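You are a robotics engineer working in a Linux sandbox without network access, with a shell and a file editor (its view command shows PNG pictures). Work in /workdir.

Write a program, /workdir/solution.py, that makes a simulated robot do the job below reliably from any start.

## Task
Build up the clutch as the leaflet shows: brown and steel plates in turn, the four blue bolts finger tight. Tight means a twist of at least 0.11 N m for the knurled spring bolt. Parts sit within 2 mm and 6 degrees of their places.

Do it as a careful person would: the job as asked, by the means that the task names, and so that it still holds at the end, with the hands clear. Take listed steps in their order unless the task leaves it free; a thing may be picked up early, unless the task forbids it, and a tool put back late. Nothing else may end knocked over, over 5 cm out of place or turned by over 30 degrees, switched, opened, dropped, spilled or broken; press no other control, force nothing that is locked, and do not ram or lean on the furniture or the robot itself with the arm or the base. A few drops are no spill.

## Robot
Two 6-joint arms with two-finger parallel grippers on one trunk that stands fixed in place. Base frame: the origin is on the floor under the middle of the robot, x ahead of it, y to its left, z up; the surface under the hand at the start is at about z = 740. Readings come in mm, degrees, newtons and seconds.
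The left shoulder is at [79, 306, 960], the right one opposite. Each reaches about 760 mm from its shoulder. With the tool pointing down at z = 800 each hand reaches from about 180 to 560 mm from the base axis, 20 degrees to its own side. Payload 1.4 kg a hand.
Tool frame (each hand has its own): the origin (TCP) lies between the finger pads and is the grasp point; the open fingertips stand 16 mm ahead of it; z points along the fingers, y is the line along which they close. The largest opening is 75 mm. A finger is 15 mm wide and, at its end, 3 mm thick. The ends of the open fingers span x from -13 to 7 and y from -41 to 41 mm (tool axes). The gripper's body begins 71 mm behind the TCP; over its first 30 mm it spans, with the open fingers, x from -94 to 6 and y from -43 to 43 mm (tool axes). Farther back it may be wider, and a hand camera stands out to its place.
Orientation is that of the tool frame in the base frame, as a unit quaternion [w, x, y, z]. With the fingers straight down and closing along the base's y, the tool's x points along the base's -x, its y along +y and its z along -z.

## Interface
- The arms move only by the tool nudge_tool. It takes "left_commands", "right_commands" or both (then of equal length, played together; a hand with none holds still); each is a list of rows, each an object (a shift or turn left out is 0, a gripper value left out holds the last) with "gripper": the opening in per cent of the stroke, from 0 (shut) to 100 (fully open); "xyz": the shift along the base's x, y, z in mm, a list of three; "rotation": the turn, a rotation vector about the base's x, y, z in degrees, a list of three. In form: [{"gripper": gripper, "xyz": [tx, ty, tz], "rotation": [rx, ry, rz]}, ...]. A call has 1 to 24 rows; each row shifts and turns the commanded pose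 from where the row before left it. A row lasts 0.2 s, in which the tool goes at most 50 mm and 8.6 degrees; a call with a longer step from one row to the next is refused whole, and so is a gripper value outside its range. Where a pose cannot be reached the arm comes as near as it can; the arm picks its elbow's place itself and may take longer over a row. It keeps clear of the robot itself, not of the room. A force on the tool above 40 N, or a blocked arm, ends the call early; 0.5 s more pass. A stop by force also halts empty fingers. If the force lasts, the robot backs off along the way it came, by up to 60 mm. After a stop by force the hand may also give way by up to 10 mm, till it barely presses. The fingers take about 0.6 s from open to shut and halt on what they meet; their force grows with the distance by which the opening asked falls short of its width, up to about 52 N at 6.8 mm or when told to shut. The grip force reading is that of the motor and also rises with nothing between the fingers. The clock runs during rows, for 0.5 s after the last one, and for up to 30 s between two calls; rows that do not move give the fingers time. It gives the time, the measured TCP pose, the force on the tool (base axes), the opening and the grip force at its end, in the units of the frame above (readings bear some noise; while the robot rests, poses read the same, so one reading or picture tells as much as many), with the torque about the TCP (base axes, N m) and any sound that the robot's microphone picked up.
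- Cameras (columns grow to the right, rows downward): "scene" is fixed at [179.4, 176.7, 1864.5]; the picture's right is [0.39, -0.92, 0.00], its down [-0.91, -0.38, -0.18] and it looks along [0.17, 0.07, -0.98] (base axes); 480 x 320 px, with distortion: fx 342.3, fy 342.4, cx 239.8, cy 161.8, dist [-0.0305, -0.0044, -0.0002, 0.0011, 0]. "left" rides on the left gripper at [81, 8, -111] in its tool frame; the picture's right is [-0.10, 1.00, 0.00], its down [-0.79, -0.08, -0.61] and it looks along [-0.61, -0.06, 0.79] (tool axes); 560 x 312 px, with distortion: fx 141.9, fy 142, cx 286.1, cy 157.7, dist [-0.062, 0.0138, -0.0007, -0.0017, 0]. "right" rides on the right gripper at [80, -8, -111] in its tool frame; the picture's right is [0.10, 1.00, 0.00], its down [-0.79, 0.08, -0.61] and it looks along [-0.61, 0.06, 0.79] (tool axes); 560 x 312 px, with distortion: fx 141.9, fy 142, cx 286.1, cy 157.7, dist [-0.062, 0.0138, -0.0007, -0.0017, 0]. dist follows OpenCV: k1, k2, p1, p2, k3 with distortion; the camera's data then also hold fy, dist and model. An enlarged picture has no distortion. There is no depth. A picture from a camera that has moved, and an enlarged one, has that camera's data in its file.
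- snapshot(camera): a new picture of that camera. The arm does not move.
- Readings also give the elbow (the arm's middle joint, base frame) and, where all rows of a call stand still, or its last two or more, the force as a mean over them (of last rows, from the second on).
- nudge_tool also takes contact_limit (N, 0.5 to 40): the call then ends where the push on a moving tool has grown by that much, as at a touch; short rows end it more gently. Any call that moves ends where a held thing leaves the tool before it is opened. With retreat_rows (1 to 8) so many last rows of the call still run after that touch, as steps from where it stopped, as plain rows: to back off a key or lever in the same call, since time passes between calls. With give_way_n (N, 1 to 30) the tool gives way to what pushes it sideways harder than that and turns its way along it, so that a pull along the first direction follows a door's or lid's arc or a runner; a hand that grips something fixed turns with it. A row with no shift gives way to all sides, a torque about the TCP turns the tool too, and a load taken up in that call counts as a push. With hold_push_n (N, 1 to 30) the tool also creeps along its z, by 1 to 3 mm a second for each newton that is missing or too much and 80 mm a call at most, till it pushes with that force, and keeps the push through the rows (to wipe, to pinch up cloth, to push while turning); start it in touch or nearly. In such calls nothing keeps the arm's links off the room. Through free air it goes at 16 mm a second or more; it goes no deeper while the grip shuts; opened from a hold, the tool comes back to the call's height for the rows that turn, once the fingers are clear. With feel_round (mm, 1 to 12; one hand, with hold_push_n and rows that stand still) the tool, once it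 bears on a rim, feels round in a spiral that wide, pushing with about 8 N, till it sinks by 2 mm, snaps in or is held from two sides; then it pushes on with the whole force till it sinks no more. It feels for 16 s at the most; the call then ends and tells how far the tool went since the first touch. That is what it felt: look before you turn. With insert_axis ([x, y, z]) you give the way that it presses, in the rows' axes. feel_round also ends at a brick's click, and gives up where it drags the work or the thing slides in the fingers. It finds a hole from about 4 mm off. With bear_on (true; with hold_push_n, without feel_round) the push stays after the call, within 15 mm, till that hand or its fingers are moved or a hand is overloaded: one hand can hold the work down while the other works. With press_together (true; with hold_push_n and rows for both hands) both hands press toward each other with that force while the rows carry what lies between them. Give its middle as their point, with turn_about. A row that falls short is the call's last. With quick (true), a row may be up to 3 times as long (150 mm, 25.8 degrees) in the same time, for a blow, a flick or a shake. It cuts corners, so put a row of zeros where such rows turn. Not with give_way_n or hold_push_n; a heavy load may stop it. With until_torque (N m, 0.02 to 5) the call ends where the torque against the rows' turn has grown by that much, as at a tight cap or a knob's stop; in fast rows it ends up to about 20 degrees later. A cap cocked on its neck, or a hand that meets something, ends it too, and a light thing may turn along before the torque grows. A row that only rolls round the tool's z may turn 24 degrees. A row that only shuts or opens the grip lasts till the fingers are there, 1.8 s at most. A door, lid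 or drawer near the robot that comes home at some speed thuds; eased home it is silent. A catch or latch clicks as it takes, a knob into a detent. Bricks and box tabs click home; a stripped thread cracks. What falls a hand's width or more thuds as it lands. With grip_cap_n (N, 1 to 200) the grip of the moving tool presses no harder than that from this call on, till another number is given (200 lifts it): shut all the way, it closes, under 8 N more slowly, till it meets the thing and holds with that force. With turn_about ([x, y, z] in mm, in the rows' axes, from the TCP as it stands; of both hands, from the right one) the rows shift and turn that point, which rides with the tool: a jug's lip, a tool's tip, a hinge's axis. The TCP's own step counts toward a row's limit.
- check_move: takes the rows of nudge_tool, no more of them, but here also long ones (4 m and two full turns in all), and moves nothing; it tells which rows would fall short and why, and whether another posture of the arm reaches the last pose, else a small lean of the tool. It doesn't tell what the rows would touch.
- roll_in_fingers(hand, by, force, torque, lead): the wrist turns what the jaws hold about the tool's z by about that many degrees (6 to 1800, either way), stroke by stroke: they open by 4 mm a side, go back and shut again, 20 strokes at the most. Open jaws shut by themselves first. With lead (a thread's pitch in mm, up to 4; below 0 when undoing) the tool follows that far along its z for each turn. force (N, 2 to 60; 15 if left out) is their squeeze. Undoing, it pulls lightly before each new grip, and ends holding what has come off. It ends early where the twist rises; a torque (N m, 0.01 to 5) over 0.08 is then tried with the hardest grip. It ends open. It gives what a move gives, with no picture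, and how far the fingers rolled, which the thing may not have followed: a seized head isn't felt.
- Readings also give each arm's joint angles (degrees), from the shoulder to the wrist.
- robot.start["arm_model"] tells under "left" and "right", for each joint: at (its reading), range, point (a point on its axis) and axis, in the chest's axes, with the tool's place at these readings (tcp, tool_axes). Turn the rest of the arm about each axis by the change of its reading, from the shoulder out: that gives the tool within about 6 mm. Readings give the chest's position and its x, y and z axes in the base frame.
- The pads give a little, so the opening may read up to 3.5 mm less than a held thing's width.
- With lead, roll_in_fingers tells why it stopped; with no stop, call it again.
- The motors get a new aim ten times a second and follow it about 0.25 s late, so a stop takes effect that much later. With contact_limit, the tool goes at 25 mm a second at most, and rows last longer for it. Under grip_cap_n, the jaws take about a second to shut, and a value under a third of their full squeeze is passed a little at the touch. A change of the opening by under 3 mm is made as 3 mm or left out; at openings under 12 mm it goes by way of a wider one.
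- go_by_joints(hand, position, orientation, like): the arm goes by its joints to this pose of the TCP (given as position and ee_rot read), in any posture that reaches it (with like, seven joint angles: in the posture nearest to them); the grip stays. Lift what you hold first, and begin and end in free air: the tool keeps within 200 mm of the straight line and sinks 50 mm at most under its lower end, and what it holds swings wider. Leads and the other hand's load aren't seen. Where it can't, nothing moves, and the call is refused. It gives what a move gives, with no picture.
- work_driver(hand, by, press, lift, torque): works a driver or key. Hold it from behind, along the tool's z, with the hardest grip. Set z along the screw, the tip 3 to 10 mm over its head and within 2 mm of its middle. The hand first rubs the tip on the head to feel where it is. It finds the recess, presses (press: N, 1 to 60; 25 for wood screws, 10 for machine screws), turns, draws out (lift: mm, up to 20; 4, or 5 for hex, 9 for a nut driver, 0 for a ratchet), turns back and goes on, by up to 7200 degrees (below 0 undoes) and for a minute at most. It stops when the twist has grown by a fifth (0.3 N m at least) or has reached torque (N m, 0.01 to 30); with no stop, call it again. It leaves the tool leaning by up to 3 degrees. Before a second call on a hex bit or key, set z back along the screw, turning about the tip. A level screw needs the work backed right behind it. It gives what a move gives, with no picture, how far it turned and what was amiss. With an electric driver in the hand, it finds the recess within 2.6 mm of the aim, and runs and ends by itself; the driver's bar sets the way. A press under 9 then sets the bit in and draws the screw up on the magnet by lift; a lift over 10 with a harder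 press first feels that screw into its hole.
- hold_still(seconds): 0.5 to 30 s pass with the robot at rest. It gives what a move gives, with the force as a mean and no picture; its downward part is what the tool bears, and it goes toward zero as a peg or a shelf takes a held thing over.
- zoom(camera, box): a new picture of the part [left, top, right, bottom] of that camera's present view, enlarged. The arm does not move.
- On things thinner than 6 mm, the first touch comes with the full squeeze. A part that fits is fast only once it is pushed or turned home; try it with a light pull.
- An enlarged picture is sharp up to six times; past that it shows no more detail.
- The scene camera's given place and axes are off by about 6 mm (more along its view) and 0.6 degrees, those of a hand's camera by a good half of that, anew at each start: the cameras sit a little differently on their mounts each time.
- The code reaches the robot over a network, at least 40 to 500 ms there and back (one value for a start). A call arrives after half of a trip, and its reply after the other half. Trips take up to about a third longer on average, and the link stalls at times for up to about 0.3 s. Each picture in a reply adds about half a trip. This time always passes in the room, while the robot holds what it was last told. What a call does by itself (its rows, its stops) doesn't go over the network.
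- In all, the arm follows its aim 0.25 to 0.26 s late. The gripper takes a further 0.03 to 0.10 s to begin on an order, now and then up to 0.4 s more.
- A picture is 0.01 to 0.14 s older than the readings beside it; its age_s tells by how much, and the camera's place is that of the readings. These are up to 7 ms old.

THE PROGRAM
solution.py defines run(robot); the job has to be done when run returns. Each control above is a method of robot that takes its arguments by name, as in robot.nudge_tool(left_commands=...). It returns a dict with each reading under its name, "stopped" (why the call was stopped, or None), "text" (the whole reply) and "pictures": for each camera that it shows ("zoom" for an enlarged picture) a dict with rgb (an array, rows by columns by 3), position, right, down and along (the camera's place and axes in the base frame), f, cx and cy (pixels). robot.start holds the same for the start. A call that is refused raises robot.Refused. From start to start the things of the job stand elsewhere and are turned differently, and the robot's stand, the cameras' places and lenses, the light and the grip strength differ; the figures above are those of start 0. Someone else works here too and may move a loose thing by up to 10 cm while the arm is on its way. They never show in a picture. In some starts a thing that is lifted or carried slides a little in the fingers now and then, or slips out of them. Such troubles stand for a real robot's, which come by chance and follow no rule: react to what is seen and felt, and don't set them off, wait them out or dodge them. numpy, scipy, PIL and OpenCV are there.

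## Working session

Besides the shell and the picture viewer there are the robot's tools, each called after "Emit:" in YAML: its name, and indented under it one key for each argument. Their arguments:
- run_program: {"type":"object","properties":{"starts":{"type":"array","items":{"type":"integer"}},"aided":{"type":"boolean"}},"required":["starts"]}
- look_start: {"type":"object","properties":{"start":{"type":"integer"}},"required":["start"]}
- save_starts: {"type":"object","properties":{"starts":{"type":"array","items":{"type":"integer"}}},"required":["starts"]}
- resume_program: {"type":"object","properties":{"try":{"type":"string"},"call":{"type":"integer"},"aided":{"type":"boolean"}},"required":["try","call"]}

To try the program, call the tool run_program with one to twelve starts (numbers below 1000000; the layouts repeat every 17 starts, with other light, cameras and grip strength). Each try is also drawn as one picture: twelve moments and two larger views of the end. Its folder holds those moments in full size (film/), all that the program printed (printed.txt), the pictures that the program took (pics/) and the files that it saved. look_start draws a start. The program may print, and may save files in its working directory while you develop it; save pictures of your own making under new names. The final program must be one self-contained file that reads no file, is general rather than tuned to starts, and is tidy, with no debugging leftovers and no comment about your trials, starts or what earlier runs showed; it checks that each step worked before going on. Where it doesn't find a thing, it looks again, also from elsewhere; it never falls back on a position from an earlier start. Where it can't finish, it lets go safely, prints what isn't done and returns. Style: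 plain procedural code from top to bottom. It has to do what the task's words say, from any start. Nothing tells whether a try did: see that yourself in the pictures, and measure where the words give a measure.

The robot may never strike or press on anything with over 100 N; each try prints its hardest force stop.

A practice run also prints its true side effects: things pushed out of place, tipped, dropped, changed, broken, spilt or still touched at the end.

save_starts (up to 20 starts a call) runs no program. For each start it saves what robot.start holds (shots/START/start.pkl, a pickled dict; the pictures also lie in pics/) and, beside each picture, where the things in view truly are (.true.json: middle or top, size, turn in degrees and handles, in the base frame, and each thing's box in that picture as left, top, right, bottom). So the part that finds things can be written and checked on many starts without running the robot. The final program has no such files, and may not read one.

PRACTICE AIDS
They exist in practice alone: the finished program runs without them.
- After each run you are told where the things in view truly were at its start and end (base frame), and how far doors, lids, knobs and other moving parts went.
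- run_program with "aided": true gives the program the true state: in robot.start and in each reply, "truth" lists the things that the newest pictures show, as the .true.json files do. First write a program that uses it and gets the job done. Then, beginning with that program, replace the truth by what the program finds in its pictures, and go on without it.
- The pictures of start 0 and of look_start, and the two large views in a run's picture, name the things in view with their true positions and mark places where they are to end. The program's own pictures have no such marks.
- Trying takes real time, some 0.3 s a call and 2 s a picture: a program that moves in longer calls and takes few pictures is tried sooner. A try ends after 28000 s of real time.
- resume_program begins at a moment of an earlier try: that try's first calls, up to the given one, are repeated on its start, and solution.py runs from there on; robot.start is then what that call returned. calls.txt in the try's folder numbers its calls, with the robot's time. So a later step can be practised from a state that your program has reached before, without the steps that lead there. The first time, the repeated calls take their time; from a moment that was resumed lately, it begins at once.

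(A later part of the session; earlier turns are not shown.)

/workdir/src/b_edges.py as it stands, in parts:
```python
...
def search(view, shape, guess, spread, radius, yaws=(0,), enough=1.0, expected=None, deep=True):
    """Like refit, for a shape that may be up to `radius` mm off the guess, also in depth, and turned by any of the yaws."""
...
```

Emit:
run_program:
  starts: [344,356,342,354,349,355,341,353,347,350,352,345]
  aided: false

```text
start 344: the program ran to its end; ended at 2603 s after 1377 calls; force stops 0; side effects: none; picture: runs/035_start344/film.png
truly, at the start (base frame, mm): clutch basket on its stand middle [669.0, 135.0, 773.0], turned 176.0 degrees; brown friction plate middle [625.0, 501.0, 752.0], turned -64.0 degrees; steel drive plate middle [616.0, -105.0, 752.0], turned -91.0 degrees; brown friction plate middle [634.0, 348.0, 752.0], turned -64.0 degrees; steel drive plate middle [462.0, -102.0, 752.0], turned -91.0 degrees; brown friction plate middle [471.0, 493.0, 752.0], turned -64.0 degrees; steel drive plate middle [459.0, -256.0, 752.0], turned -91.0 degrees; brown friction plate middle [480.0, 339.0, 752.0], turned -64.0 degrees; clutch push rod middle [406.0, 202.0, 762.0], turned -92.0 degrees; clutch pusher middle [404.0, 150.0, 754.0], turned -92.0 degrees; needle thrust bearing middle [403.0, 98.0, 752.0], turned -92.0 degrees; thrust washer middle [401.0, 46.0, 752.0], turned -92.0 degrees; red pressure plate middle [644.0, -257.0, 761.0], turned -114.0 degrees; clutch spring middle [624.0, 16.0, 755.0], turned -146.0 degrees; clutch spring middle [497.0, 198.0, 759.0], turned 24.0 degrees; clutch spring middle [540.0, 28.0, 755.0], turned 0.0 degrees
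truly, at the end (base frame, mm): clutch basket on its stand middle [669.0, 135.0, 773.0], turned 176.0 degrees; brown friction plate middle [669.0, 135.0, 780.0], turned -94.0 degrees; steel drive plate middle [669.0, 136.0, 783.0], turned -65.0 degrees; brown friction plate middle [668.0, 135.0, 776.0], turned -94.0 degrees; steel drive plate middle [668.0, 135.0, 774.0], turned -64.0 degrees; brown friction plate middle [668.0, 135.0, 785.0], turned -94.0 degrees; steel drive plate middle [668.0, 136.0, 778.0], turned -34.0 degrees; brown friction plate middle [669.0, 135.0, 771.0], turned -94.0 degrees; clutch pusher middle [668.0, 135.0, 787.0], turned -100.0 degrees; needle thrust bearing middle [668.0, 134.0, 787.0], turned -109.0 degrees; thrust washer middle [668.0, 135.0, 789.0], turned -74.0 degrees; red pressure plate middle [668.0, 136.0, 791.0], turned -94.0 degrees; clutch spring middle [685.0, 115.0, 791.0], turned -141.0 degrees; clutch spring middle [689.0, 154.0, 791.0], turned 24.0 degrees; clutch spring middle [650.0, 156.0, 791.0], turned 16.0 degrees; clutch spring middle [647.0, 118.0, 791.0], turned 42.0 degrees
steel plate: the steel plate slipped out of the fingers
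washer: the hand doesn't settle at its goal
bolt: the hand doesn't settle at its goal
The clutch is built up and its four bolts are tight.

start 356: the program ran to its end; ended at 2960 s after 1822 calls; force stops 0; side effects: none; picture: runs/035_start356/film.png
truly, at the start (base frame, mm): clutch basket on its stand middle [639.0, 27.0, 773.0], turned -86.0 degrees; brown friction plate middle [662.0, 422.0, 752.0], turned -69.0 degrees; steel drive plate middle [627.0, -203.0, 752.0], turned -90.0 degrees; brown friction plate middle [659.0, 268.0, 752.0], turned -69.0 degrees; steel drive plate middle [473.0, -203.0, 752.0], turned -90.0 degrees; brown friction plate middle [508.0, 425.0, 752.0], turned -69.0 degrees; steel drive plate middle [473.0, -357.0, 752.0], turned -90.0 degrees; brown friction plate middle [505.0, 271.0, 752.0], turned -69.0 degrees; clutch push rod middle [424.0, 97.0, 762.0], turned -92.0 degrees; clutch pusher middle [423.0, 45.0, 754.0], turned -92.0 degrees; needle thrust bearing middle [421.0, -7.0, 752.0], turned -92.0 degrees; thrust washer middle [420.0, -59.0, 752.0], turned -92.0 degrees; red pressure plate middle [627.0, -357.0, 761.0], turned -90.0 degrees; clutch spring middle [512.0, 94.0, 759.0], turned -92.0 degrees; clutch spring middle [675.0, -89.0, 755.0], turned -126.0 degrees; clutch spring middle [521.0, 2.0, 759.0], turned 32.0 degrees
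truly, at the end (base frame, mm): clutch basket on its stand middle [639.0, 27.0, 773.0], turned -86.0 degrees; brown friction plate middle [639.0, 27.0, 780.0], turned -131.0 degrees; steel drive plate middle [639.0, 28.0, 778.0], turned -87.0 degrees; brown friction plate middle [639.0, 27.0, 776.0], turned -86.0 degrees; steel drive plate middle [639.0, 28.0, 774.0], turned -87.0 degrees; brown friction plate middle [639.0, 28.0, 785.0], turned -86.0 degrees; steel drive plate middle [639.0, 27.0, 783.0], turned -57.0 degrees; brown friction plate middle [639.0, 27.0, 771.0], turned -86.0 degrees; clutch push rod middle [639.0, 27.0, 764.0], turned -88.0 degrees; clutch pusher middle [639.0, 28.0, 787.0], turned -83.0 degrees; needle thrust bearing middle [639.0, 28.0, 787.0], turned -98.0 degrees; thrust washer middle [639.0, 28.0, 789.0], turned -84.0 degrees; red pressure plate middle [639.0, 28.0, 791.0], turned 3.0 degrees; clutch spring middle [657.0, 47.0, 791.0], turned -85.0 degrees; clutch spring middle [659.0, 10.0, 791.0], turned -97.0 degrees; clutch spring middle [622.0, 7.0, 791.0], turned 30.0 degrees
brown plate: the brown plate slipped out of the fingers
The clutch is built up and its four bolts are tight.

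start 342: the program ran to its end; ended at 2547 s after 1212 calls; force stops 0; side effects: none; picture: runs/035_start342/film.png
truly, at the start (base frame, mm): clutch basket on its stand middle [590.0, 79.0, 773.0], turned -92.0 degrees; brown friction plate middle [584.0, 459.0, 752.0], turned -62.0 degrees; steel drive plate middle [577.0, -153.0, 752.0], turned -90.0 degrees; brown friction plate middle [598.0, 306.0, 752.0], turned -62.0 degrees; steel drive plate middle [423.0, -153.0, 752.0], turned -90.0 degrees; brown friction plate middle [430.0, 445.0, 752.0], turned -62.0 degrees; steel drive plate middle [423.0, -307.0, 752.0], turned -90.0 degrees; brown friction plate middle [444.0, 292.0, 752.0], turned -62.0 degrees; clutch push rod middle [359.0, 143.0, 762.0], turned -93.0 degrees; clutch pusher middle [357.0, 91.0, 754.0], turned -93.0 degrees; needle thrust bearing middle [354.0, 39.0, 752.0], turned -93.0 degrees; thrust washer middle [352.0, -13.0, 752.0], turned -93.0 degrees; red pressure plate middle [577.0, -307.0, 761.0], turned -90.0 degrees; clutch spring middle [456.0, 158.0, 759.0], turned 66.0 degrees; clutch spring middle [458.0, 73.0, 759.0], turned 35.0 degrees; clutch spring middle [442.0, 35.0, 759.0], turned -93.0 degrees
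truly, at the end (base frame, mm): clutch basket on its stand middle [590.0, 79.0, 773.0], turned -92.0 degrees; brown friction plate middle [591.0, 79.0, 780.0], turned -92.0 degrees; steel drive plate middle [590.0, 80.0, 783.0], turned -93.0 degrees; brown friction plate middle [590.0, 79.0, 785.0], turned -92.0 degrees; steel drive plate middle [591.0, 79.0, 774.0], turned -92.0 degrees; brown friction plate middle [590.0, 79.0, 776.0], turned -92.0 degrees; steel drive plate middle [590.0, 79.0, 778.0], turned -62.0 degrees; brown friction plate middle [590.0, 79.0, 771.0], turned -92.0 degrees; clutch pusher middle [591.0, 79.0, 787.0], turned -79.0 degrees; needle thrust bearing middle [591.0, 80.0, 787.0], turned -91.0 degrees; thrust washer middle [591.0, 80.0, 789.0], turned -85.0 degrees; red pressure plate middle [591.0, 80.0, 791.0], turned -2.0 degrees; clutch spring middle [611.0, 98.0, 791.0], turned 62.0 degrees; clutch spring middle [571.0, 61.0, 791.0], turned 34.0 degrees; clutch spring middle [573.0, 100.0, 791.0], turned -81.0 degrees; clutch spring middle [609.0, 60.0, 791.0], turned 97.0 degrees
The clutch is built up and its four bolts are tight.

start 354: the program ran to its end; ended at 2434 s after 1435 calls; force stops 1, the hardest at 40 N; side effects: none; picture: runs/035_start354/film.png
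truly, at the start (base frame, mm): clutch basket on its stand middle [564.0, 12.0, 773.0], turned 90.0 degrees; brown friction plate middle [548.0, 413.0, 752.0], turned -67.0 degrees; steel drive plate middle [527.0, -203.0, 752.0], turned -90.0 degrees; brown friction plate middle [550.0, 259.0, 752.0], turned -67.0 degrees; steel drive plate middle [373.0, -203.0, 752.0], turned -90.0 degrees; brown friction plate middle [394.0, 411.0, 752.0], turned -67.0 degrees; steel drive plate middle [373.0, -357.0, 752.0], turned -90.0 degrees; brown friction plate middle [396.0, 257.0, 752.0], turned -67.0 degrees; clutch push rod middle [310.0, 103.0, 762.0], turned -94.0 degrees; clutch pusher middle [306.0, 51.0, 754.0], turned -94.0 degrees; needle thrust bearing middle [303.0, -1.0, 752.0], turned -94.0 degrees; thrust washer middle [300.0, -53.0, 752.0], turned -94.0 degrees; red pressure plate middle [570.0, -350.0, 761.0], turned -17.0 degrees; clutch spring middle [397.0, 98.0, 759.0], turned -94.0 degrees; clutch spring middle [394.0, 46.0, 759.0], turned -94.0 degrees; clutch spring middle [443.0, 54.0, 755.0], turned -91.0 degrees
truly, at the end (base frame, mm): clutch basket on its stand middle [563.0, 14.0, 773.0], turned 90.0 degrees; brown friction plate middle [563.0, 14.0, 780.0], turned -90.0 degrees; steel drive plate middle [562.0, 13.0, 778.0], turned -91.0 degrees; brown friction plate middle [563.0, 13.0, 785.0], turned -90.0 degrees; steel drive plate middle [563.0, 13.0, 774.0], turned -90.0 degrees; brown friction plate middle [562.0, 14.0, 776.0], turned -135.0 degrees; steel drive plate middle [562.0, 13.0, 783.0], turned -61.0 degrees; brown friction plate middle [563.0, 13.0, 771.0], turned -90.0 degrees; clutch push rod middle [563.0, 14.0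, 764.0], turned -95.0 degrees; clutch pusher middle [563.0, 15.0, 787.0], turned -74.0 degrees; needle thrust bearing middle [562.0, 15.0, 787.0], turned -81.0 degrees; thrust washer middle [563.0, 15.0, 789.0], turned -68.0 degrees; red pressure plate middle [562.0, 14.0, 791.0], turned 90.0 degrees; clutch spring middle [581.0, 33.0, 791.0], turned -95.0 degrees; clutch spring middle [543.0, -5.0, 791.0], turned -98.0 degrees; clutch spring middle [543.0, 33.0, 791.0], turned -87.0 degrees
pressure plate: the right arm stopped: stopped in row 2 (right hand): the force on the tool passed its limit at 40 N (the readings are from after the stop); the commanded pose is now the measured one
The clutch is built up and its four bolts are tight.

start 349: the program ran to its end; ended at 2254 s after 1080 calls; force stops 0; side effects: none; picture: runs/035_start349/film.png
truly, at the start (base frame, mm): clutch basket on its stand middle [586.0, 148.0, 773.0], turned -82.0 degrees; brown friction plate middle [596.0, 555.0, 752.0], turned -74.0 degrees; steel drive plate middle [577.0, -53.0, 752.0], turned -90.0 degrees; brown friction plate middle [579.0, 402.0, 752.0], turned -74.0 degrees; steel drive plate middle [423.0, -53.0, 752.0], turned -90.0 degrees; brown friction plate middle [443.0, 573.0, 752.0], turned -74.0 degrees; steel drive plate middle [423.0, -207.0, 752.0], turned -90.0 degrees; brown friction plate middle [426.0, 419.0, 752.0], turned -74.0 degrees; clutch push rod middle [364.0, 248.0, 762.0], turned -90.0 degrees; clutch pusher middle [364.0, 196.0, 754.0], turned -90.0 degrees; needle thrust bearing middle [364.0, 144.0, 752.0], turned -90.0 degrees; thrust washer middle [364.0, 92.0, 752.0], turned -90.0 degrees; red pressure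 plate middle [595.0, -208.0, 761.0], turned 146.0 degrees; clutch spring middle [452.0, 248.0, 759.0], turned -90.0 degrees; clutch spring middle [571.0, 271.0, 755.0], turned -175.0 degrees; clutch spring middle [452.0, 144.0, 759.0], turned -90.0 degrees
truly, at the end (base frame, mm): clutch basket on its stand middle [585.0, 149.0, 773.0], turned -82.0 degrees; brown friction plate middle [585.0, 149.0, 780.0], turned -127.0 degrees; steel drive plate middle [586.0, 149.0, 778.0], turned -83.0 degrees; brown friction plate middle [585.0, 149.0, 776.0], turned -82.0 degrees; steel drive plate middle [586.0, 149.0, 774.0], turned -83.0 degrees; brown friction plate middle [585.0, 148.0, 785.0], turned -127.0 degrees; steel drive plate middle [585.0, 149.0, 783.0], turned -82.0 degrees; brown friction plate middle [585.0, 148.0, 771.0], turned -127.0 degrees; clutch push rod middle [585.0, 149.0, 764.0], turned -97.0 degrees; clutch pusher middle [584.0, 149.0, 787.0], turned -85.0 degrees; needle thrust bearing middle [585.0, 149.0, 787.0], turned -97.0 degrees; thrust washer middle [584.0, 149.0, 789.0], turned -82.0 degrees; red pressure plate middle [585.0, 149.0, 791.0], turned -172.0 degrees; clutch spring middle [601.0, 171.0, 791.0], turned -87.0 degrees; clutch spring middle [607.0, 132.0, 791.0], turned 164.0 degrees; clutch spring middle [568.0, 128.0, 791.0], turned -78.0 degrees
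The clutch is built up and its four bolts are tight.

start 355: the program ran to its end; ended at 2494 s after 1195 calls; force stops 0; side effects: none; picture: runs/035_start355/film.png
truly, at the start (base frame, mm): clutch basket on its stand middle [598.0, 157.0, 773.0], turned -88.0 degrees; brown friction plate middle [581.0, 523.0, 752.0], turned -65.0 degrees; steel drive plate middle [577.0, -103.0, 752.0], turned -90.0 degrees; brown friction plate middle [587.0, 369.0, 752.0], turned -65.0 degrees; steel drive plate middle [423.0, -103.0, 752.0], turned -90.0 degrees; brown friction plate middle [428.0, 517.0, 752.0], turned -65.0 degrees; steel drive plate middle [423.0, -257.0, 752.0], turned -90.0 degrees; brown friction plate middle [433.0, 363.0, 752.0], turned -65.0 degrees; clutch push rod middle [353.0, 203.0, 762.0], turned -94.0 degrees; clutch pusher middle [350.0, 151.0, 754.0], turned -94.0 degrees; needle thrust bearing middle [346.0, 99.0, 752.0], turned -94.0 degrees; thrust washer middle [343.0, 47.0, 752.0], turned -94.0 degrees; red pressure plate middle [596.0, -258.0, 761.0], turned -5.0 degrees; clutch spring middle [441.0, 196.0, 759.0], turned -94.0 degrees; clutch spring middle [438.0, 145.0, 759.0], turned -94.0 degrees; clutch spring middle [434.0, 93.0, 759.0], turned -94.0 degrees
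truly, at the end (base frame, mm): clutch basket on its stand middle [594.0, 157.0, 773.0], turned -89.0 degrees; brown friction plate middle [594.0, 157.0, 780.0], turned -90.0 degrees; steel drive plate middle [593.0, 157.0, 778.0], turned -89.0 degrees; brown friction plate middle [593.0, 158.0, 776.0], turned -89.0 degrees; steel drive plate middle [593.0, 158.0, 774.0], turned -89.0 degrees; brown friction plate middle [594.0, 157.0, 785.0], turned -89.0 degrees; steel drive plate middle [594.0, 157.0, 783.0], turned -90.0 degrees; brown friction plate middle [594.0, 158.0, 771.0], turned -89.0 degrees; clutch push rod middle [593.0, 158.0, 764.0], turned -104.0 degrees; clutch pusher middle [593.0, 158.0, 787.0], turned -89.0 degrees; needle thrust bearing middle [593.0, 158.0, 787.0], turned -94.0 degrees; thrust washer middle [593.0, 159.0, 789.0], turned -81.0 degrees; red pressure plate middle [593.0, 158.0, 791.0], turned 91.0 degrees; clutch spring middle [612.0, 177.0, 791.0], turned -80.0 degrees; clutch spring middle [574.0, 137.0, 791.0], turned -75.0 degrees; clutch spring middle [574.0, 177.0, 791.0], turned -80.0 degrees
steel plate: the steel plate slipped out of the fingers
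steel plate: the steel plate slipped out of the fingers
The clutch is built up and its four bolts are tight.

start 341: the program ran to its end; ended at 2156 s after 1108 calls; force stops 0; side effects: none; picture: runs/035_start341/film.png
truly, at the start (base frame, mm): clutch basket on its stand middle [501.0, 162.0, 773.0], turned -91.0 degrees; brown friction plate middle [491.0, 566.0, 752.0], turned -70.0 degrees; steel drive plate middle [477.0, -53.0, 752.0], turned -90.0 degrees; brown friction plate middle [485.0, 412.0, 752.0], turned -70.0 degrees; steel drive plate middle [323.0, -53.0, 752.0], turned -90.0 degrees; brown friction plate middle [337.0, 572.0, 752.0], turned -70.0 degrees; steel drive plate middle [323.0, -207.0, 752.0], turned -90.0 degrees; brown friction plate middle [331.0, 418.0, 752.0], turned -70.0 degrees; clutch push rod middle [256.0, 269.0, 762.0], turned -90.0 degrees; clutch pusher middle [256.0, 217.0, 754.0], turned -90.0 degrees; needle thrust bearing middle [256.0, 165.0, 752.0], turned -90.0 degrees; thrust washer middle [256.0, 113.0, 752.0], turned -90.0 degrees; red pressure plate middle [455.0, -188.0, 761.0], turned 89.0 degrees; clutch spring middle [344.0, 269.0, 759.0], turned -90.0 degrees; clutch spring middle [344.0, 217.0, 759.0], turned -90.0 degrees; clutch spring middle [344.0, 181.0, 759.0], turned 113.0 degrees
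truly, at the end (base frame, mm): clutch basket on its stand middle [501.0, 162.0, 773.0], turned -92.0 degrees; brown friction plate middle [501.0, 161.0, 780.0], turned -92.0 degrees; steel drive plate middle [501.0, 162.0, 783.0], turned -92.0 degrees; brown friction plate middle [501.0, 162.0, 785.0], turned -92.0 degrees; steel drive plate middle [501.0, 163.0, 774.0], turned -91.0 degrees; brown friction plate middle [501.0, 162.0, 776.0], turned -136.0 degrees; steel drive plate middle [501.0, 163.0, 778.0], turned -92.0 degrees; brown friction plate middle [501.0, 162.0, 771.0], turned -137.0 degrees; clutch push rod middle [501.0, 162.0, 764.0], turned -42.0 degrees; clutch pusher middle [501.0, 163.0, 787.0], turned -46.0 degrees; needle thrust bearing middle [502.0, 163.0, 787.0], turned -41.0 degrees; thrust washer middle [501.0, 163.0, 789.0], turned -61.0 degrees; red pressure plate middle [501.0, 163.0, 791.0], turned 88.0 degrees; clutch spring middle [483.0, 183.0, 791.0], turned -90.0 degrees; clutch spring middle [520.0, 143.0, 791.0], turned -86.0 degrees; clutch spring middle [482.0, 144.0, 791.0], turned 131.0 degrees
The clutch is built up and its four bolts are tight.

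start 353: the program ran to its end; ended at 2522 s after 1292 calls; force stops 0; side effects: none; picture: runs/035_start353/film.png
truly, at the start (base frame, mm): clutch basket on its stand middle [534.0, 54.0, 773.0], turned -83.0 degrees; brown friction plate middle [561.0, 424.0, 752.0], turned -69.0 degrees; steel drive plate middle [527.0, -203.0, 752.0], turned -90.0 degrees; brown friction plate middle [557.0, 270.0, 752.0], turned -69.0 degrees; steel drive plate middle [373.0, -203.0, 752.0], turned -90.0 degrees; brown friction plate middle [407.0, 428.0, 752.0], turned -69.0 degrees; steel drive plate middle [373.0, -357.0, 752.0], turned -90.0 degrees; brown friction plate middle [403.0, 275.0, 752.0], turned -69.0 degrees; clutch push rod middle [314.0, 98.0, 762.0], turned -90.0 degrees; clutch pusher middle [314.0, 46.0, 754.0], turned -90.0 degrees; needle thrust bearing middle [314.0, -6.0, 752.0], turned -90.0 degrees; thrust washer middle [314.0, -58.0, 752.0], turned -90.0 degrees; red pressure plate middle [527.0, -357.0, 761.0], turned -90.0 degrees; clutch spring middle [402.0, 98.0, 759.0], turned -90.0 degrees; clutch spring middle [414.0, 50.0, 759.0], turned 30.0 degrees; clutch spring middle [402.0, -6.0, 759.0], turned -90.0 degrees
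truly, at the end (base frame, mm): clutch basket on its stand middle [534.0, 54.0, 773.0], turned -83.0 degrees; brown friction plate middle [533.0, 54.0, 780.0], turned -128.0 degrees; steel drive plate middle [534.0, 54.0, 783.0], turned -113.0 degrees; brown friction plate middle [534.0, 54.0, 776.0], turned -83.0 degrees; steel drive plate middle [533.0, 54.0, 774.0], turned -113.0 degrees; brown friction plate middle [533.0, 54.0, 785.0], turned -128.0 degrees; steel drive plate middle [534.0, 54.0, 778.0], turned -83.0 degrees; brown friction plate middle [534.0, 54.0, 771.0], turned -83.0 degrees; clutch push rod middle [534.0, 54.0, 764.0], turned -78.0 degrees; clutch pusher middle [534.0, 54.0, 787.0], turned -71.0 degrees; needle thrust bearing middle [535.0, 54.0, 787.0], turned -77.0 degrees; thrust washer middle [535.0, 54.0, 789.0], turned -81.0 degrees; red pressure plate middle [533.0, 54.0, 791.0], turned 7.0 degrees; clutch spring middle [549.0, 75.0, 791.0], turned -87.0 degrees; clutch spring middle [517.0, 33.0, 791.0], turned 50.0 degrees; clutch spring middle [513.0, 71.0, 791.0], turned -79.0 degrees
The clutch is built up and its four bolts are tight.

start 347: the program ran to its end; ended at 2529 s after 1335 calls; force stops 0; side effects: none; picture: runs/035_start347/film.png
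truly, at the start (base frame, mm): clutch basket on its stand middle [548.0, 131.0, 773.0], turned -82.0 degrees; brown friction plate middle [512.0, 496.0, 752.0], turned -70.0 degrees; steel drive plate middle [527.0, -103.0, 752.0], turned -90.0 degrees; brown friction plate middle [506.0, 342.0, 752.0], turned -70.0 degrees; steel drive plate middle [373.0, -103.0, 752.0], turned -90.0 degrees; brown friction plate middle [358.0, 502.0, 752.0], turned -70.0 degrees; steel drive plate middle [373.0, -257.0, 752.0], turned -90.0 degrees; brown friction plate middle [352.0, 348.0, 752.0], turned -70.0 degrees; clutch push rod middle [319.0, 197.0, 762.0], turned -89.0 degrees; clutch pusher middle [320.0, 145.0, 754.0], turned -89.0 degrees; needle thrust bearing middle [321.0, 93.0, 752.0], turned -89.0 degrees; thrust washer middle [322.0, 41.0, 752.0], turned -89.0 degrees; red pressure plate middle [517.0, -244.0, 761.0], turned 14.0 degrees; clutch spring middle [407.0, 199.0, 759.0], turned -89.0 degrees; clutch spring middle [408.0, 147.0, 759.0], turned -89.0 degrees; clutch spring middle [399.0, 75.0, 759.0], turned 157.0 degrees
truly, at the end (base frame, mm): clutch basket on its stand middle [548.0, 131.0, 773.0], turned -82.0 degrees; brown friction plate middle [548.0, 131.0, 780.0], turned -127.0 degrees; steel drive plate middle [548.0, 131.0, 783.0], turned -82.0 degrees; brown friction plate middle [549.0, 131.0, 785.0], turned -82.0 degrees; steel drive plate middle [548.0, 130.0, 774.0], turned -82.0 degrees; brown friction plate middle [548.0, 131.0, 776.0], turned -126.0 degrees; steel drive plate middle [549.0, 131.0, 778.0], turned -81.0 degrees; brown friction plate middle [548.0, 131.0, 771.0], turned -81.0 degrees; clutch pusher middle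 [548.0, 132.0, 787.0], turned -75.0 degrees; needle thrust bearing middle [548.0, 131.0, 787.0], turned -85.0 degrees; thrust washer middle [548.0, 131.0, 789.0], turned -86.0 degrees; red pressure plate middle [548.0, 132.0, 791.0], turned 98.0 degrees; clutch spring middle [565.0, 153.0, 791.0], turned -82.0 degrees; clutch spring middle [532.0, 110.0, 791.0], turned -76.0 degrees; clutch spring middle [570.0, 115.0, 791.0], turned -162.0 degrees; clutch spring middle [526.0, 147.0, 791.0], turned -72.0 degrees
The clutch is built up and its four bolts are tight.

start 350: the program ran to its end; ended at 2075 s after 1162 calls; force stops 0; side effects: none; picture: runs/035_start350/film.png
truly, at the start (base frame, mm): clutch basket on its stand middle [507.0, 105.0, 773.0], turned -93.0 degrees; brown friction plate middle [495.0, 510.0, 752.0], turned -76.0 degrees; steel drive plate middle [461.0, -105.0, 752.0], turned -92.0 degrees; brown friction plate middle [473.0, 358.0, 752.0], turned -76.0 degrees; steel drive plate middle [307.0, -100.0, 752.0], turned -92.0 degrees; brown friction plate middle [342.0, 532.0, 752.0], turned -76.0 degrees; steel drive plate middle [302.0, -254.0, 752.0], turned -92.0 degrees; brown friction plate middle [320.0, 380.0, 752.0], turned -76.0 degrees; clutch push rod middle [264.0, 198.0, 762.0], turned -90.0 degrees; clutch pusher middle [264.0, 146.0, 754.0], turned -90.0 degrees; needle thrust bearing middle [264.0, 94.0, 752.0], turned -90.0 degrees; thrust washer middle [264.0, 42.0, 752.0], turned -90.0 degrees; red pressure plate middle [469.0, -258.0, 761.0], turned -178.0 degrees; clutch spring middle [397.0, 87.0, 755.0], turned -179.0 degrees; clutch spring middle [345.0, 185.0, 759.0], turned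 84.0 degrees; clutch spring middle [352.0, 94.0, 759.0], turned -90.0 degrees
truly, at the end (base frame, mm): clutch basket on its stand middle [507.0, 105.0, 773.0], turned -93.0 degrees; brown friction plate middle [507.0, 104.0, 780.0], turned -138.0 degrees; steel drive plate middle [506.0, 105.0, 783.0], turned -93.0 degrees; brown friction plate middle [506.0, 105.0, 785.0], turned -93.0 degrees; steel drive plate middle [507.0, 105.0, 774.0], turned -93.0 degrees; brown friction plate middle [507.0, 105.0, 776.0], turned -138.0 degrees; steel drive plate middle [507.0, 105.0, 778.0], turned -63.0 degrees; brown friction plate middle [507.0, 105.0, 771.0], turned -138.0 degrees; clutch push rod middle [507.0, 105.0, 764.0], turned -44.0 degrees; clutch pusher middle [508.0, 105.0, 787.0], turned -53.0 degrees; needle thrust bearing middle [508.0, 105.0, 787.0], turned -63.0 degrees; thrust washer middle [508.0, 106.0, 789.0], turned -68.0 degrees; red pressure plate middle [508.0, 105.0, 791.0], turned -93.0 degrees; clutch spring middle [489.0, 125.0, 791.0], turned -167.0 degrees; clutch spring middle [527.0, 123.0, 791.0], turned 121.0 degrees; clutch spring middle [487.0, 88.0, 791.0], turned -67.0 degrees
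The clutch is built up and its four bolts are tight.

start 352: the program ran to its end; ended at 1919 s after 1008 calls; force stops 0; side effects: none; picture: runs/035_start352/film.png
truly, at the start (base frame, mm): clutch basket on its stand middle [501.0, 97.0, 773.0], turned -75.0 degrees; brown friction plate middle [480.0, 509.0, 752.0], turned -63.0 degrees; steel drive plate middle [477.0, -103.0, 752.0], turned -90.0 degrees; brown friction plate middle [491.0, 355.0, 752.0], turned -63.0 degrees; steel drive plate middle [323.0, -103.0, 752.0], turned -90.0 degrees; brown friction plate middle [326.0, 498.0, 752.0], turned -63.0 degrees; steel drive plate middle [323.0, -257.0, 752.0], turned -90.0 degrees; brown friction plate middle [337.0, 344.0, 752.0], turned -63.0 degrees; clutch push rod middle [269.0, 188.0, 762.0], turned -90.0 degrees; clutch pusher middle [269.0, 136.0, 754.0], turned -90.0 degrees; needle thrust bearing middle [270.0, 84.0, 752.0], turned -90.0 degrees; thrust washer middle [270.0, 32.0, 752.0], turned -90.0 degrees; red pressure plate middle [477.0, -257.0, 761.0], turned -90.0 degrees; clutch spring middle [357.0, 189.0, 759.0], turned -90.0 degrees; clutch spring middle [357.0, 137.0, 759.0], turned -90.0 degrees; clutch spring middle [420.0, 222.0, 755.0], turned -133.0 degrees
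truly, at the end (base frame, mm): clutch basket on its stand middle [501.0, 97.0, 773.0], turned -75.0 degrees; brown friction plate middle [501.0, 96.0, 780.0], turned -120.0 degrees; steel drive plate middle [501.0, 97.0, 778.0], turned -106.0 degrees; brown friction plate middle [501.0, 97.0, 776.0], turned -76.0 degrees; steel drive plate middle [501.0, 97.0, 774.0], turned -76.0 degrees; brown friction plate middle [501.0, 97.0, 785.0], turned -120.0 degrees; steel drive plate middle [500.0, 97.0, 783.0], turned -106.0 degrees; brown friction plate middle [501.0, 97.0, 771.0], turned -120.0 degrees; clutch pusher middle [501.0, 97.0, 787.0], turned -55.0 degrees; needle thrust bearing middle [500.0, 97.0, 787.0], turned -56.0 degrees; thrust washer middle [501.0, 97.0, 789.0], turned -54.0 degrees; red pressure plate middle [500.0, 96.0, 791.0], turned 15.0 degrees; clutch spring middle [514.0, 120.0, 791.0], turned -107.0 degrees; clutch spring middle [487.0, 73.0, 791.0], turned -68.0 degrees; clutch spring middle [523.0, 83.0, 791.0], turned -146.0 degrees; clutch spring middle [477.0, 110.0, 791.0], turned -63.0 degrees
The clutch is built up and its four bolts are tight.

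start 345: the program ran to its end; ended at 1985 s after 1106 calls; force stops 1, the hardest at 40 N; side effects: none; picture: runs/035_start345/film.png
truly, at the start (base frame, mm): clutch basket on its stand middle [491.0, 241.0, 773.0], turned -81.0 degrees; brown friction plate middle [458.0, 602.0, 752.0], turned -67.0 degrees; steel drive plate middle [477.0, -3.0, 752.0], turned -90.0 degrees; brown friction plate middle [458.0, 448.0, 752.0], turned -67.0 degrees; steel drive plate middle [323.0, -3.0, 752.0], turned -90.0 degrees; brown friction plate middle [304.0, 602.0, 752.0], turned -67.0 degrees; steel drive plate middle [323.0, -157.0, 752.0], turned -90.0 degrees; brown friction plate middle [304.0, 448.0, 752.0], turned -67.0 degrees; clutch push rod middle [267.0, 296.0, 762.0], turned -96.0 degrees; clutch pusher middle [261.0, 244.0, 754.0], turned -96.0 degrees; needle thrust bearing middle [256.0, 192.0, 752.0], turned -96.0 degrees; thrust washer middle [251.0, 141.0, 752.0], turned -96.0 degrees; red pressure plate middle [516.0, -150.0, 761.0], turned 105.0 degrees; clutch spring middle [354.0, 287.0, 759.0], turned -96.0 degrees; clutch spring middle [349.0, 235.0, 759.0], turned -96.0 degrees; clutch spring middle [344.0, 184.0, 759.0], turned -96.0 degrees
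truly, at the end (base frame, mm): clutch basket on its stand middle [491.0, 241.0, 773.0], turned -81.0 degrees; brown friction plate middle [491.0, 241.0, 780.0], turned -81.0 degrees; steel drive plate middle [491.0, 241.0, 783.0], turned -81.0 degrees; brown friction plate middle [490.0, 241.0, 776.0], turned -81.0 degrees; steel drive plate middle [491.0, 242.0, 774.0], turned -81.0 degrees; brown friction plate middle [490.0, 241.0, 785.0], turned -126.0 degrees; steel drive plate middle [491.0, 241.0, 778.0], turned -81.0 degrees; brown friction plate middle [491.0, 241.0, 771.0], turned -81.0 degrees; clutch push rod middle [491.0, 241.0, 764.0], turned -150.0 degrees; clutch pusher middle [490.0, 241.0, 787.0], turned -52.0 degrees; needle thrust bearing middle [490.0, 242.0, 787.0], turned -27.0 degrees; thrust washer middle [490.0, 241.0, 789.0], turned -25.0 degrees; red pressure plate middle [490.0, 241.0, 791.0], turned -171.0 degrees; clutch spring middle [506.0, 263.0, 791.0], turned -68.0 degrees; clutch spring middle [512.0, 225.0, 791.0], turned -93.0 degrees; clutch spring middle [475.0, 219.0, 791.0], turned -63.0 degrees
pressure plate: the hand comes down on something
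pressure plate: the right arm stopped: stopped in row 8 (right hand): the force on the tool passed its limit at 40 N (the readings are from after the stop); the commanded pose is now the measured one
The clutch is built up and its four bolts are tight.
```

```bash
cd /workdir; ls runs/035_start344 | head -20; ls runs/035_start344/film; for s in 344 356 342 354 349 355 341 353 347 350 352 345; do echo "== $s $(grep -h DONE runs/035_start$s/log.txt | tail -1 | cut -c1-70) sway $(grep -c sway runs/035_start$s/log.txt) short $(grep -c 'out of reach' runs/035_start$s/log.txt)"; grep -h "TROUBLE\|tray check" runs/035_start$s/log.txt | cut -c1-150; done
```

```text
bot1008.pkl
bot105.pkl
bot1147.pkl
bot1175.pkl
bot1375.pkl
bot141.pkl
bot175.pkl
bot195.pkl
bot248.pkl
bot268.pkl
bot328.pkl
bot350.pkl
bot376.pkl
bot404.pkl
bot444.pkl
bot503.pkl
bot541.pkl
bot575.pkl
bot62.pkl
bot653.pkl
00_0s.png
01_73s.png
02_144s.png
03_239s.png
04_374s.png
05_573s.png
06_886s.png
07_1096s.png
08_1354s.png
09_1668s.png
10_2163s.png
11_2603s.png
== 344 [2596 c1375] DONE 20 bolt real 8326 cpu 171 sway 3 short 0
[  34 c41]    tray check [0.0, 0.05, 0.46, -0.05, 1.08, -0.15]
[ 196 c141] TROUBLE steel plate RuntimeError the steel plate slipped out of the fingers
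[ 590 c404] TROUBLE washer RuntimeError the hand doesn't settle at its goal
[2135 c1175] TROUBLE bolt RuntimeError the hand doesn't settle at its goal
== 356 [2952 c1820] DONE 20 bolt real 9136 cpu 164 sway 255 short 0
[  32 c30]    tray check [-7.59, 14.16, -0.16, -0.17, 1.33, -0.05]
[ 425 c316] TROUBLE brown plate RuntimeError the brown plate slipped out of the fingers
== 342 [2538 c1210] DONE 20 bolt real 8012 cpu 145 sway 35 short 0
== 354 [2426 c1433] DONE 20 bolt real 8119 cpu 142 sway 142 short 0
[  36 c32]    tray check [0.99, -1.86, -0.12, -0.3, 0.63, 0.04]
[ 587 c419] TROUBLE pressure plate RuntimeError the right arm stopped: stopped in row 2 (right hand): the force on the tool passed its limit at 40 N (
== 349 [2246 c1078] DONE 20 bolt real 7164 cpu 143 sway 16 short 0
[  46 c42]    tray check [2.06, 1.43, -2.07, -0.22, 0.55, -0.81]
== 355 [2487 c1193] DONE 20 bolt real 7371 cpu 180 sway 14 short 0
[  44 c44]    tray check [0.22, -0.15, -0.81, -0.35, 0.81, -0.1]
[  99 c76] TROUBLE steel plate RuntimeError the steel plate slipped out of the fingers
[ 223 c142] TROUBLE steel plate RuntimeError the steel plate slipped out of the fingers
== 341 [2149 c1106] DONE 20 bolt real 6675 cpu 128 sway 42 short 0
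[  43 c36]    tray check [-1.33, -0.92, 0.34, -0.11, -0.0, -0.16]
== 353 [2514 c1290] DONE 20 bolt real 7893 cpu 165 sway 85 short 0
[  42 c32]    tray check [0.16, -2.73, -0.03, 0.0, -0.05, 0.07]
== 347 [2521 c1333] DONE 20 bolt real 7696 cpu 129 sway 174 short 0
[  45 c33]    tray check [1.06, -1.44, 0.11, -0.26, 0.02, 0.06]
== 350 [2067 c1160] DONE 20 bolt real 5797 cpu 122 sway 98 short 0
[  39 c38]    tray check [-0.57, 0.32, 0.98, -0.15, -0.34, -0.08]
== 352 [1912 c1006] DONE 20 bolt real 6642 cpu 119 sway 29 short 0
[  35 c33]    tray check [-4.55, 11.74, 0.4, -0.16, 0.07, 0.37]
== 345 [1979 c1105] DONE 20 bolt real 6288 cpu 123 sway 31 short 0
[  33 c36]    tray check [-0.19, -1.53, 0.54, -0.01, -0.25, 0.06]
[ 481 c373] TROUBLE pressure plate RuntimeError the hand comes down on something
[ 506 c386] TROUBLE pressure plate RuntimeError the right arm stopped: stopped in row 8 (right hand): the force on the tool passed its limit at 40 N (
```

View /workdir/runs/035_start344/film.png

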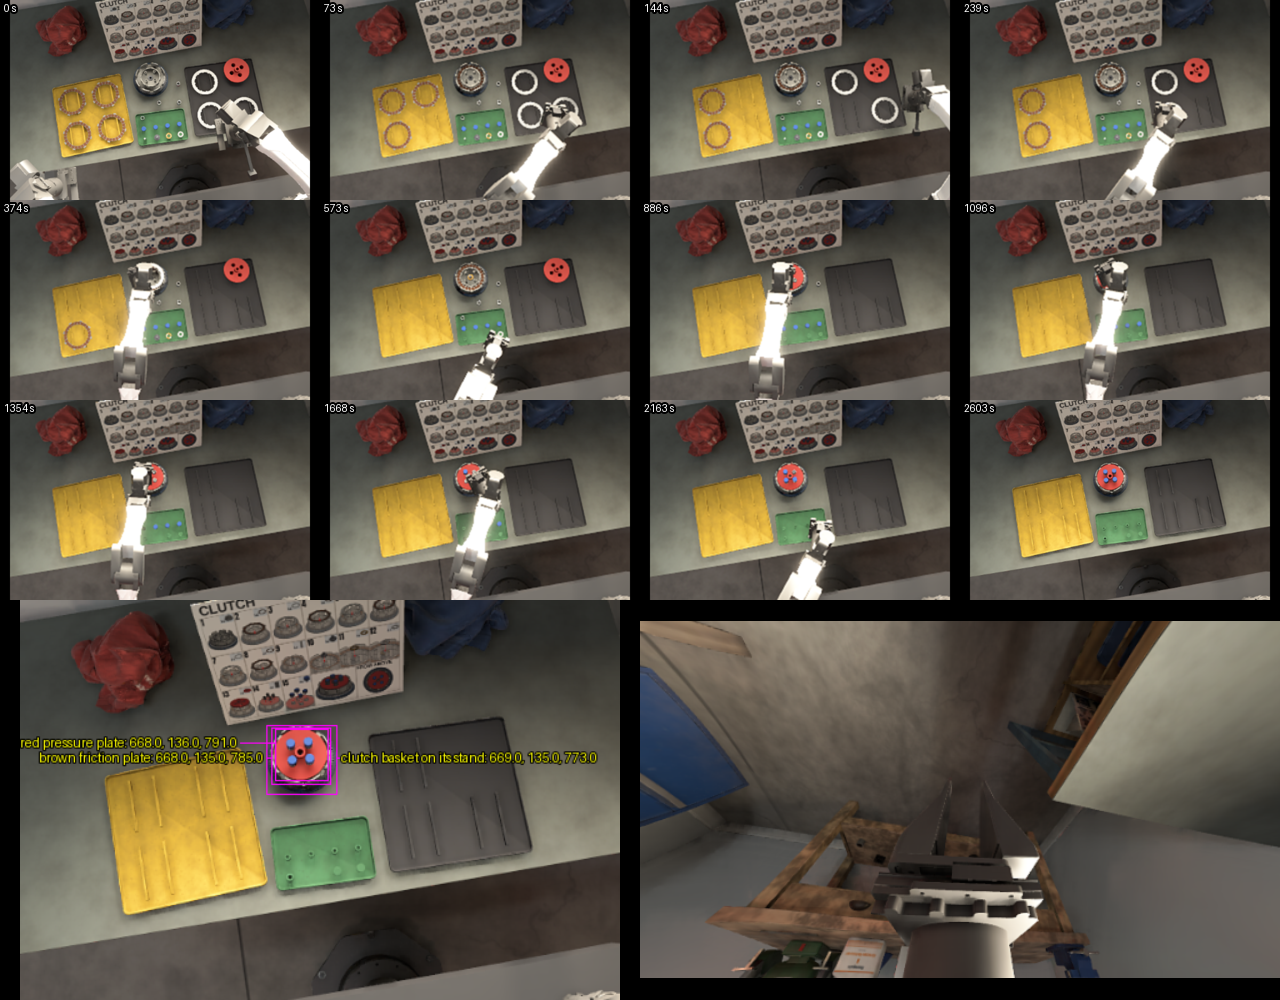

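```bash
cd /workdir && cat > /tmp/c1.py <<'EOF'
import re,sys,glob
for d in sorted(glob.glob('/workdir/runs/%s_start*'%sys.argv[1])):
    L=open(d+'/log.txt').read().split('\n'); out=[]; firm=[]; free=[]; st=''
    for l in L:
        m=re.search(r'firm (\d+) (\d+) head ([\d.]+) twist (-?[\d.]+)',l)
        if m: firm.append((int(m[1]),float(m[3]),float(m[4])))
        m=re.search(r'stroke \d+ head [\d.]+ twist (-?[\d.]+)',l)
        if m: free.append(float(m[1]))
        m=re.search(r'stroke (\d+ \d+ \d+ \d+)$',l)
        if m: st=m[1]
        m=re.search(r'SEAT bolt ([\d.]+) \[([^\]]*)\]',l)
        if m: seat=float(m[2].split(',')[2])
        if 'DONE' in l and 'bolt' in l:
            import numpy as np
            hi=[f[2] for f in firm if f[2]>0.154]
            out.append('[%s] base %.2f n%d %s z%+.1f'%(st,np.median(free),firm[-1][0],'/'.join('%.2f'%f[2] for f in firm[-4:]),seat)); firm=[]; free=[]
    print(d[-3:]); [print('   ',o) for o in out]
EOF
python3 /tmp/c1.py 035; python3 - <<'EOF'
import cv2,glob,numpy as np
ims=[]
for d in sorted(glob.glob('/workdir/runs/035_start*')):
    z=sorted(glob.glob(d+'/pics/*_zoom.png'),key=lambda p:int(p.split('/')[-1].split('_')[0]))[-1]
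    im=cv2.imread(z); cv2.putText(im,d[-3:],(5,25),0,.8,(0,255,255),2); ims.append(im)
cv2.imwrite('/tmp/m.png',np.vstack([np.hstack(ims[i:i+3]) for i in range(0,12,3)]))
EOF
```

```text
341
    [62 12 68 68] base 0.07 n16 0.03/0.07/0.16/0.29 z+0.1
    [62 12 68 68] base 0.07 n17 0.06/0.22/0.14/0.28 z+0.1
    [62 12 68 68] base 0.06 n17 -0.02/0.02/0.28/0.24 z+0.4
    [62 12 68 68] base 0.07 n17 0.01/0.07/0.31/0.22 z+0.2
342
    [62 52 52 52] base 0.12 n23 0.05/0.08/0.23/0.19 z+0.3
    [62 48 56 56] base 0.11 n21 0.09/0.05/0.20/0.16 z+0.3
    [62 48 60 60] base 0.10 n20 -0.02/0.10/0.20/0.21 z+0.4
    [62 52 48 48] base 0.13 n25 0.15/0.19/0.11/0.20 z+0.2
344
    [55 56 32 32] base 0.12 n37 0.07/0.18/0.13/0.17 z+1.0
    [62 56 40 40] base 0.13 n29 0.05/0.14/0.20/0.18 z+0.6
    [62 56 44 44] base 0.13 n27 0.02/0.18/0.15/0.20 z+0.7
    [47 56 28 28] base 0.12 n42 -0.02/0.16/0.14/0.17 z+0.7
345
    [62 12 68 68] base 0.07 n17 0.05/0.14/0.25/0.20 z-0.0
    [62 12 68 68] base 0.06 n17 0.02/0.06/0.31/0.34 z+0.4
    [62 12 68 68] base 0.06 n17 0.00/0.02/0.17/0.31 z+0.8
    [62 12 68 68] base 0.06 n17 0.04/0.01/0.22/0.24 z-0.1
347
    [62 40 64 64] base 0.12 n18 0.06/0.13/0.23/0.23 z+0.1
    [62 32 68 68] base 0.10 n17 -0.06/0.03/0.23/0.16 z+0.2
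    [62 20 68 68] base 0.08 n17 0.02/0.02/0.28/0.21 z+0.7
    [62 44 60 60] base 0.12 n19 -0.03/0.04/0.16/0.21 z+0.2
349
    [62 52 56 56] base 0.12 n20 0.11/0.17/0.15/0.22 z+0.3
    [62 48 60 60] base 0.12 n19 0.15/0.23/0.14/0.17 z-0.2
    [62 40 60 60] base 0.10 n19 -0.01/0.01/0.22/0.25 z+0.4
    [62 56 52 52] base 0.12 n23 0.20/0.09/0.07/0.19 z+0.5
350
    [62 20 68 68] base 0.08 n17 0.06/0.10/0.32/0.32 z-0.2
    [62 12 68 68] base 0.06 n17 -0.01/0.06/0.32/0.31 z+0.3
    [62 12 68 68] base 0.07 n17 -0.03/0.03/0.37/0.34 z+0.4
    [62 28 68 64] base 0.08 n17 0.02/0.03/0.38/0.31 z-0.1
352
    [62 20 68 68] base 0.07 n16 0.04/0.09/0.16/0.31 z+0.0
    [62 16 68 64] base 0.08 n17 -0.01/0.10/0.31/0.27 z+0.0
    [62 12 68 68] base 0.07 n17 0.01/0.04/0.31/0.30 z+0.5
    [62 36 68 64] base 0.10 n17 0.00/0.21/0.13/0.25 z+0.1
353
    [62 44 64 64] base 0.11 n18 0.09/0.14/0.17/0.17 z+0.4
    [62 40 64 64] base 0.10 n19 0.10/0.21/0.14/0.19 z-0.1
    [62 28 68 68] base 0.08 n17 -0.01/0.07/0.23/0.22 z+0.2
    [62 44 56 56] base 0.12 n21 -0.02/0.08/0.18/0.18 z+0.3
354
    [62 56 48 48] base 0.14 n25 0.08/0.16/0.07/0.23 z+0.3
    [62 52 48 52] base 0.12 n24 0.01/0.23/0.09/0.20 z+0.2
    [62 56 60 60] base 0.14 n20 0.06/0.13/0.17/0.17 z+0.4
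    [62 56 40 44] base 0.14 n30 0.12/0.12/0.22/0.23 z+0.3
355
    [62 52 52 52] base 0.14 n23 0.04/0.02/0.18/0.17 z+0.3
    [62 48 60 56] base 0.13 n20 0.01/0.15/0.24/0.29 z+0.3
    [62 52 64 64] base 0.11 n20 0.01/-0.01/0.16/0.20 z+0.5
    [62 56 52 52] base 0.14 n23 -0.05/-0.01/0.18/0.16 z+0.3
356
    [55 56 32 32] base 0.13 n37 0.02/0.15/0.17/0.16 z+0.4
    [62 56 36 32] base 0.13 n37 0.13/0.10/0.19/0.20 z+0.3
    [62 56 44 44] base 0.13 n29 0.14/0.20/0.11/0.20 z+0.5
    [47 56 28 28] base 0.13 n41 0.01/-0.03/0.16/0.16 z+0.5
```

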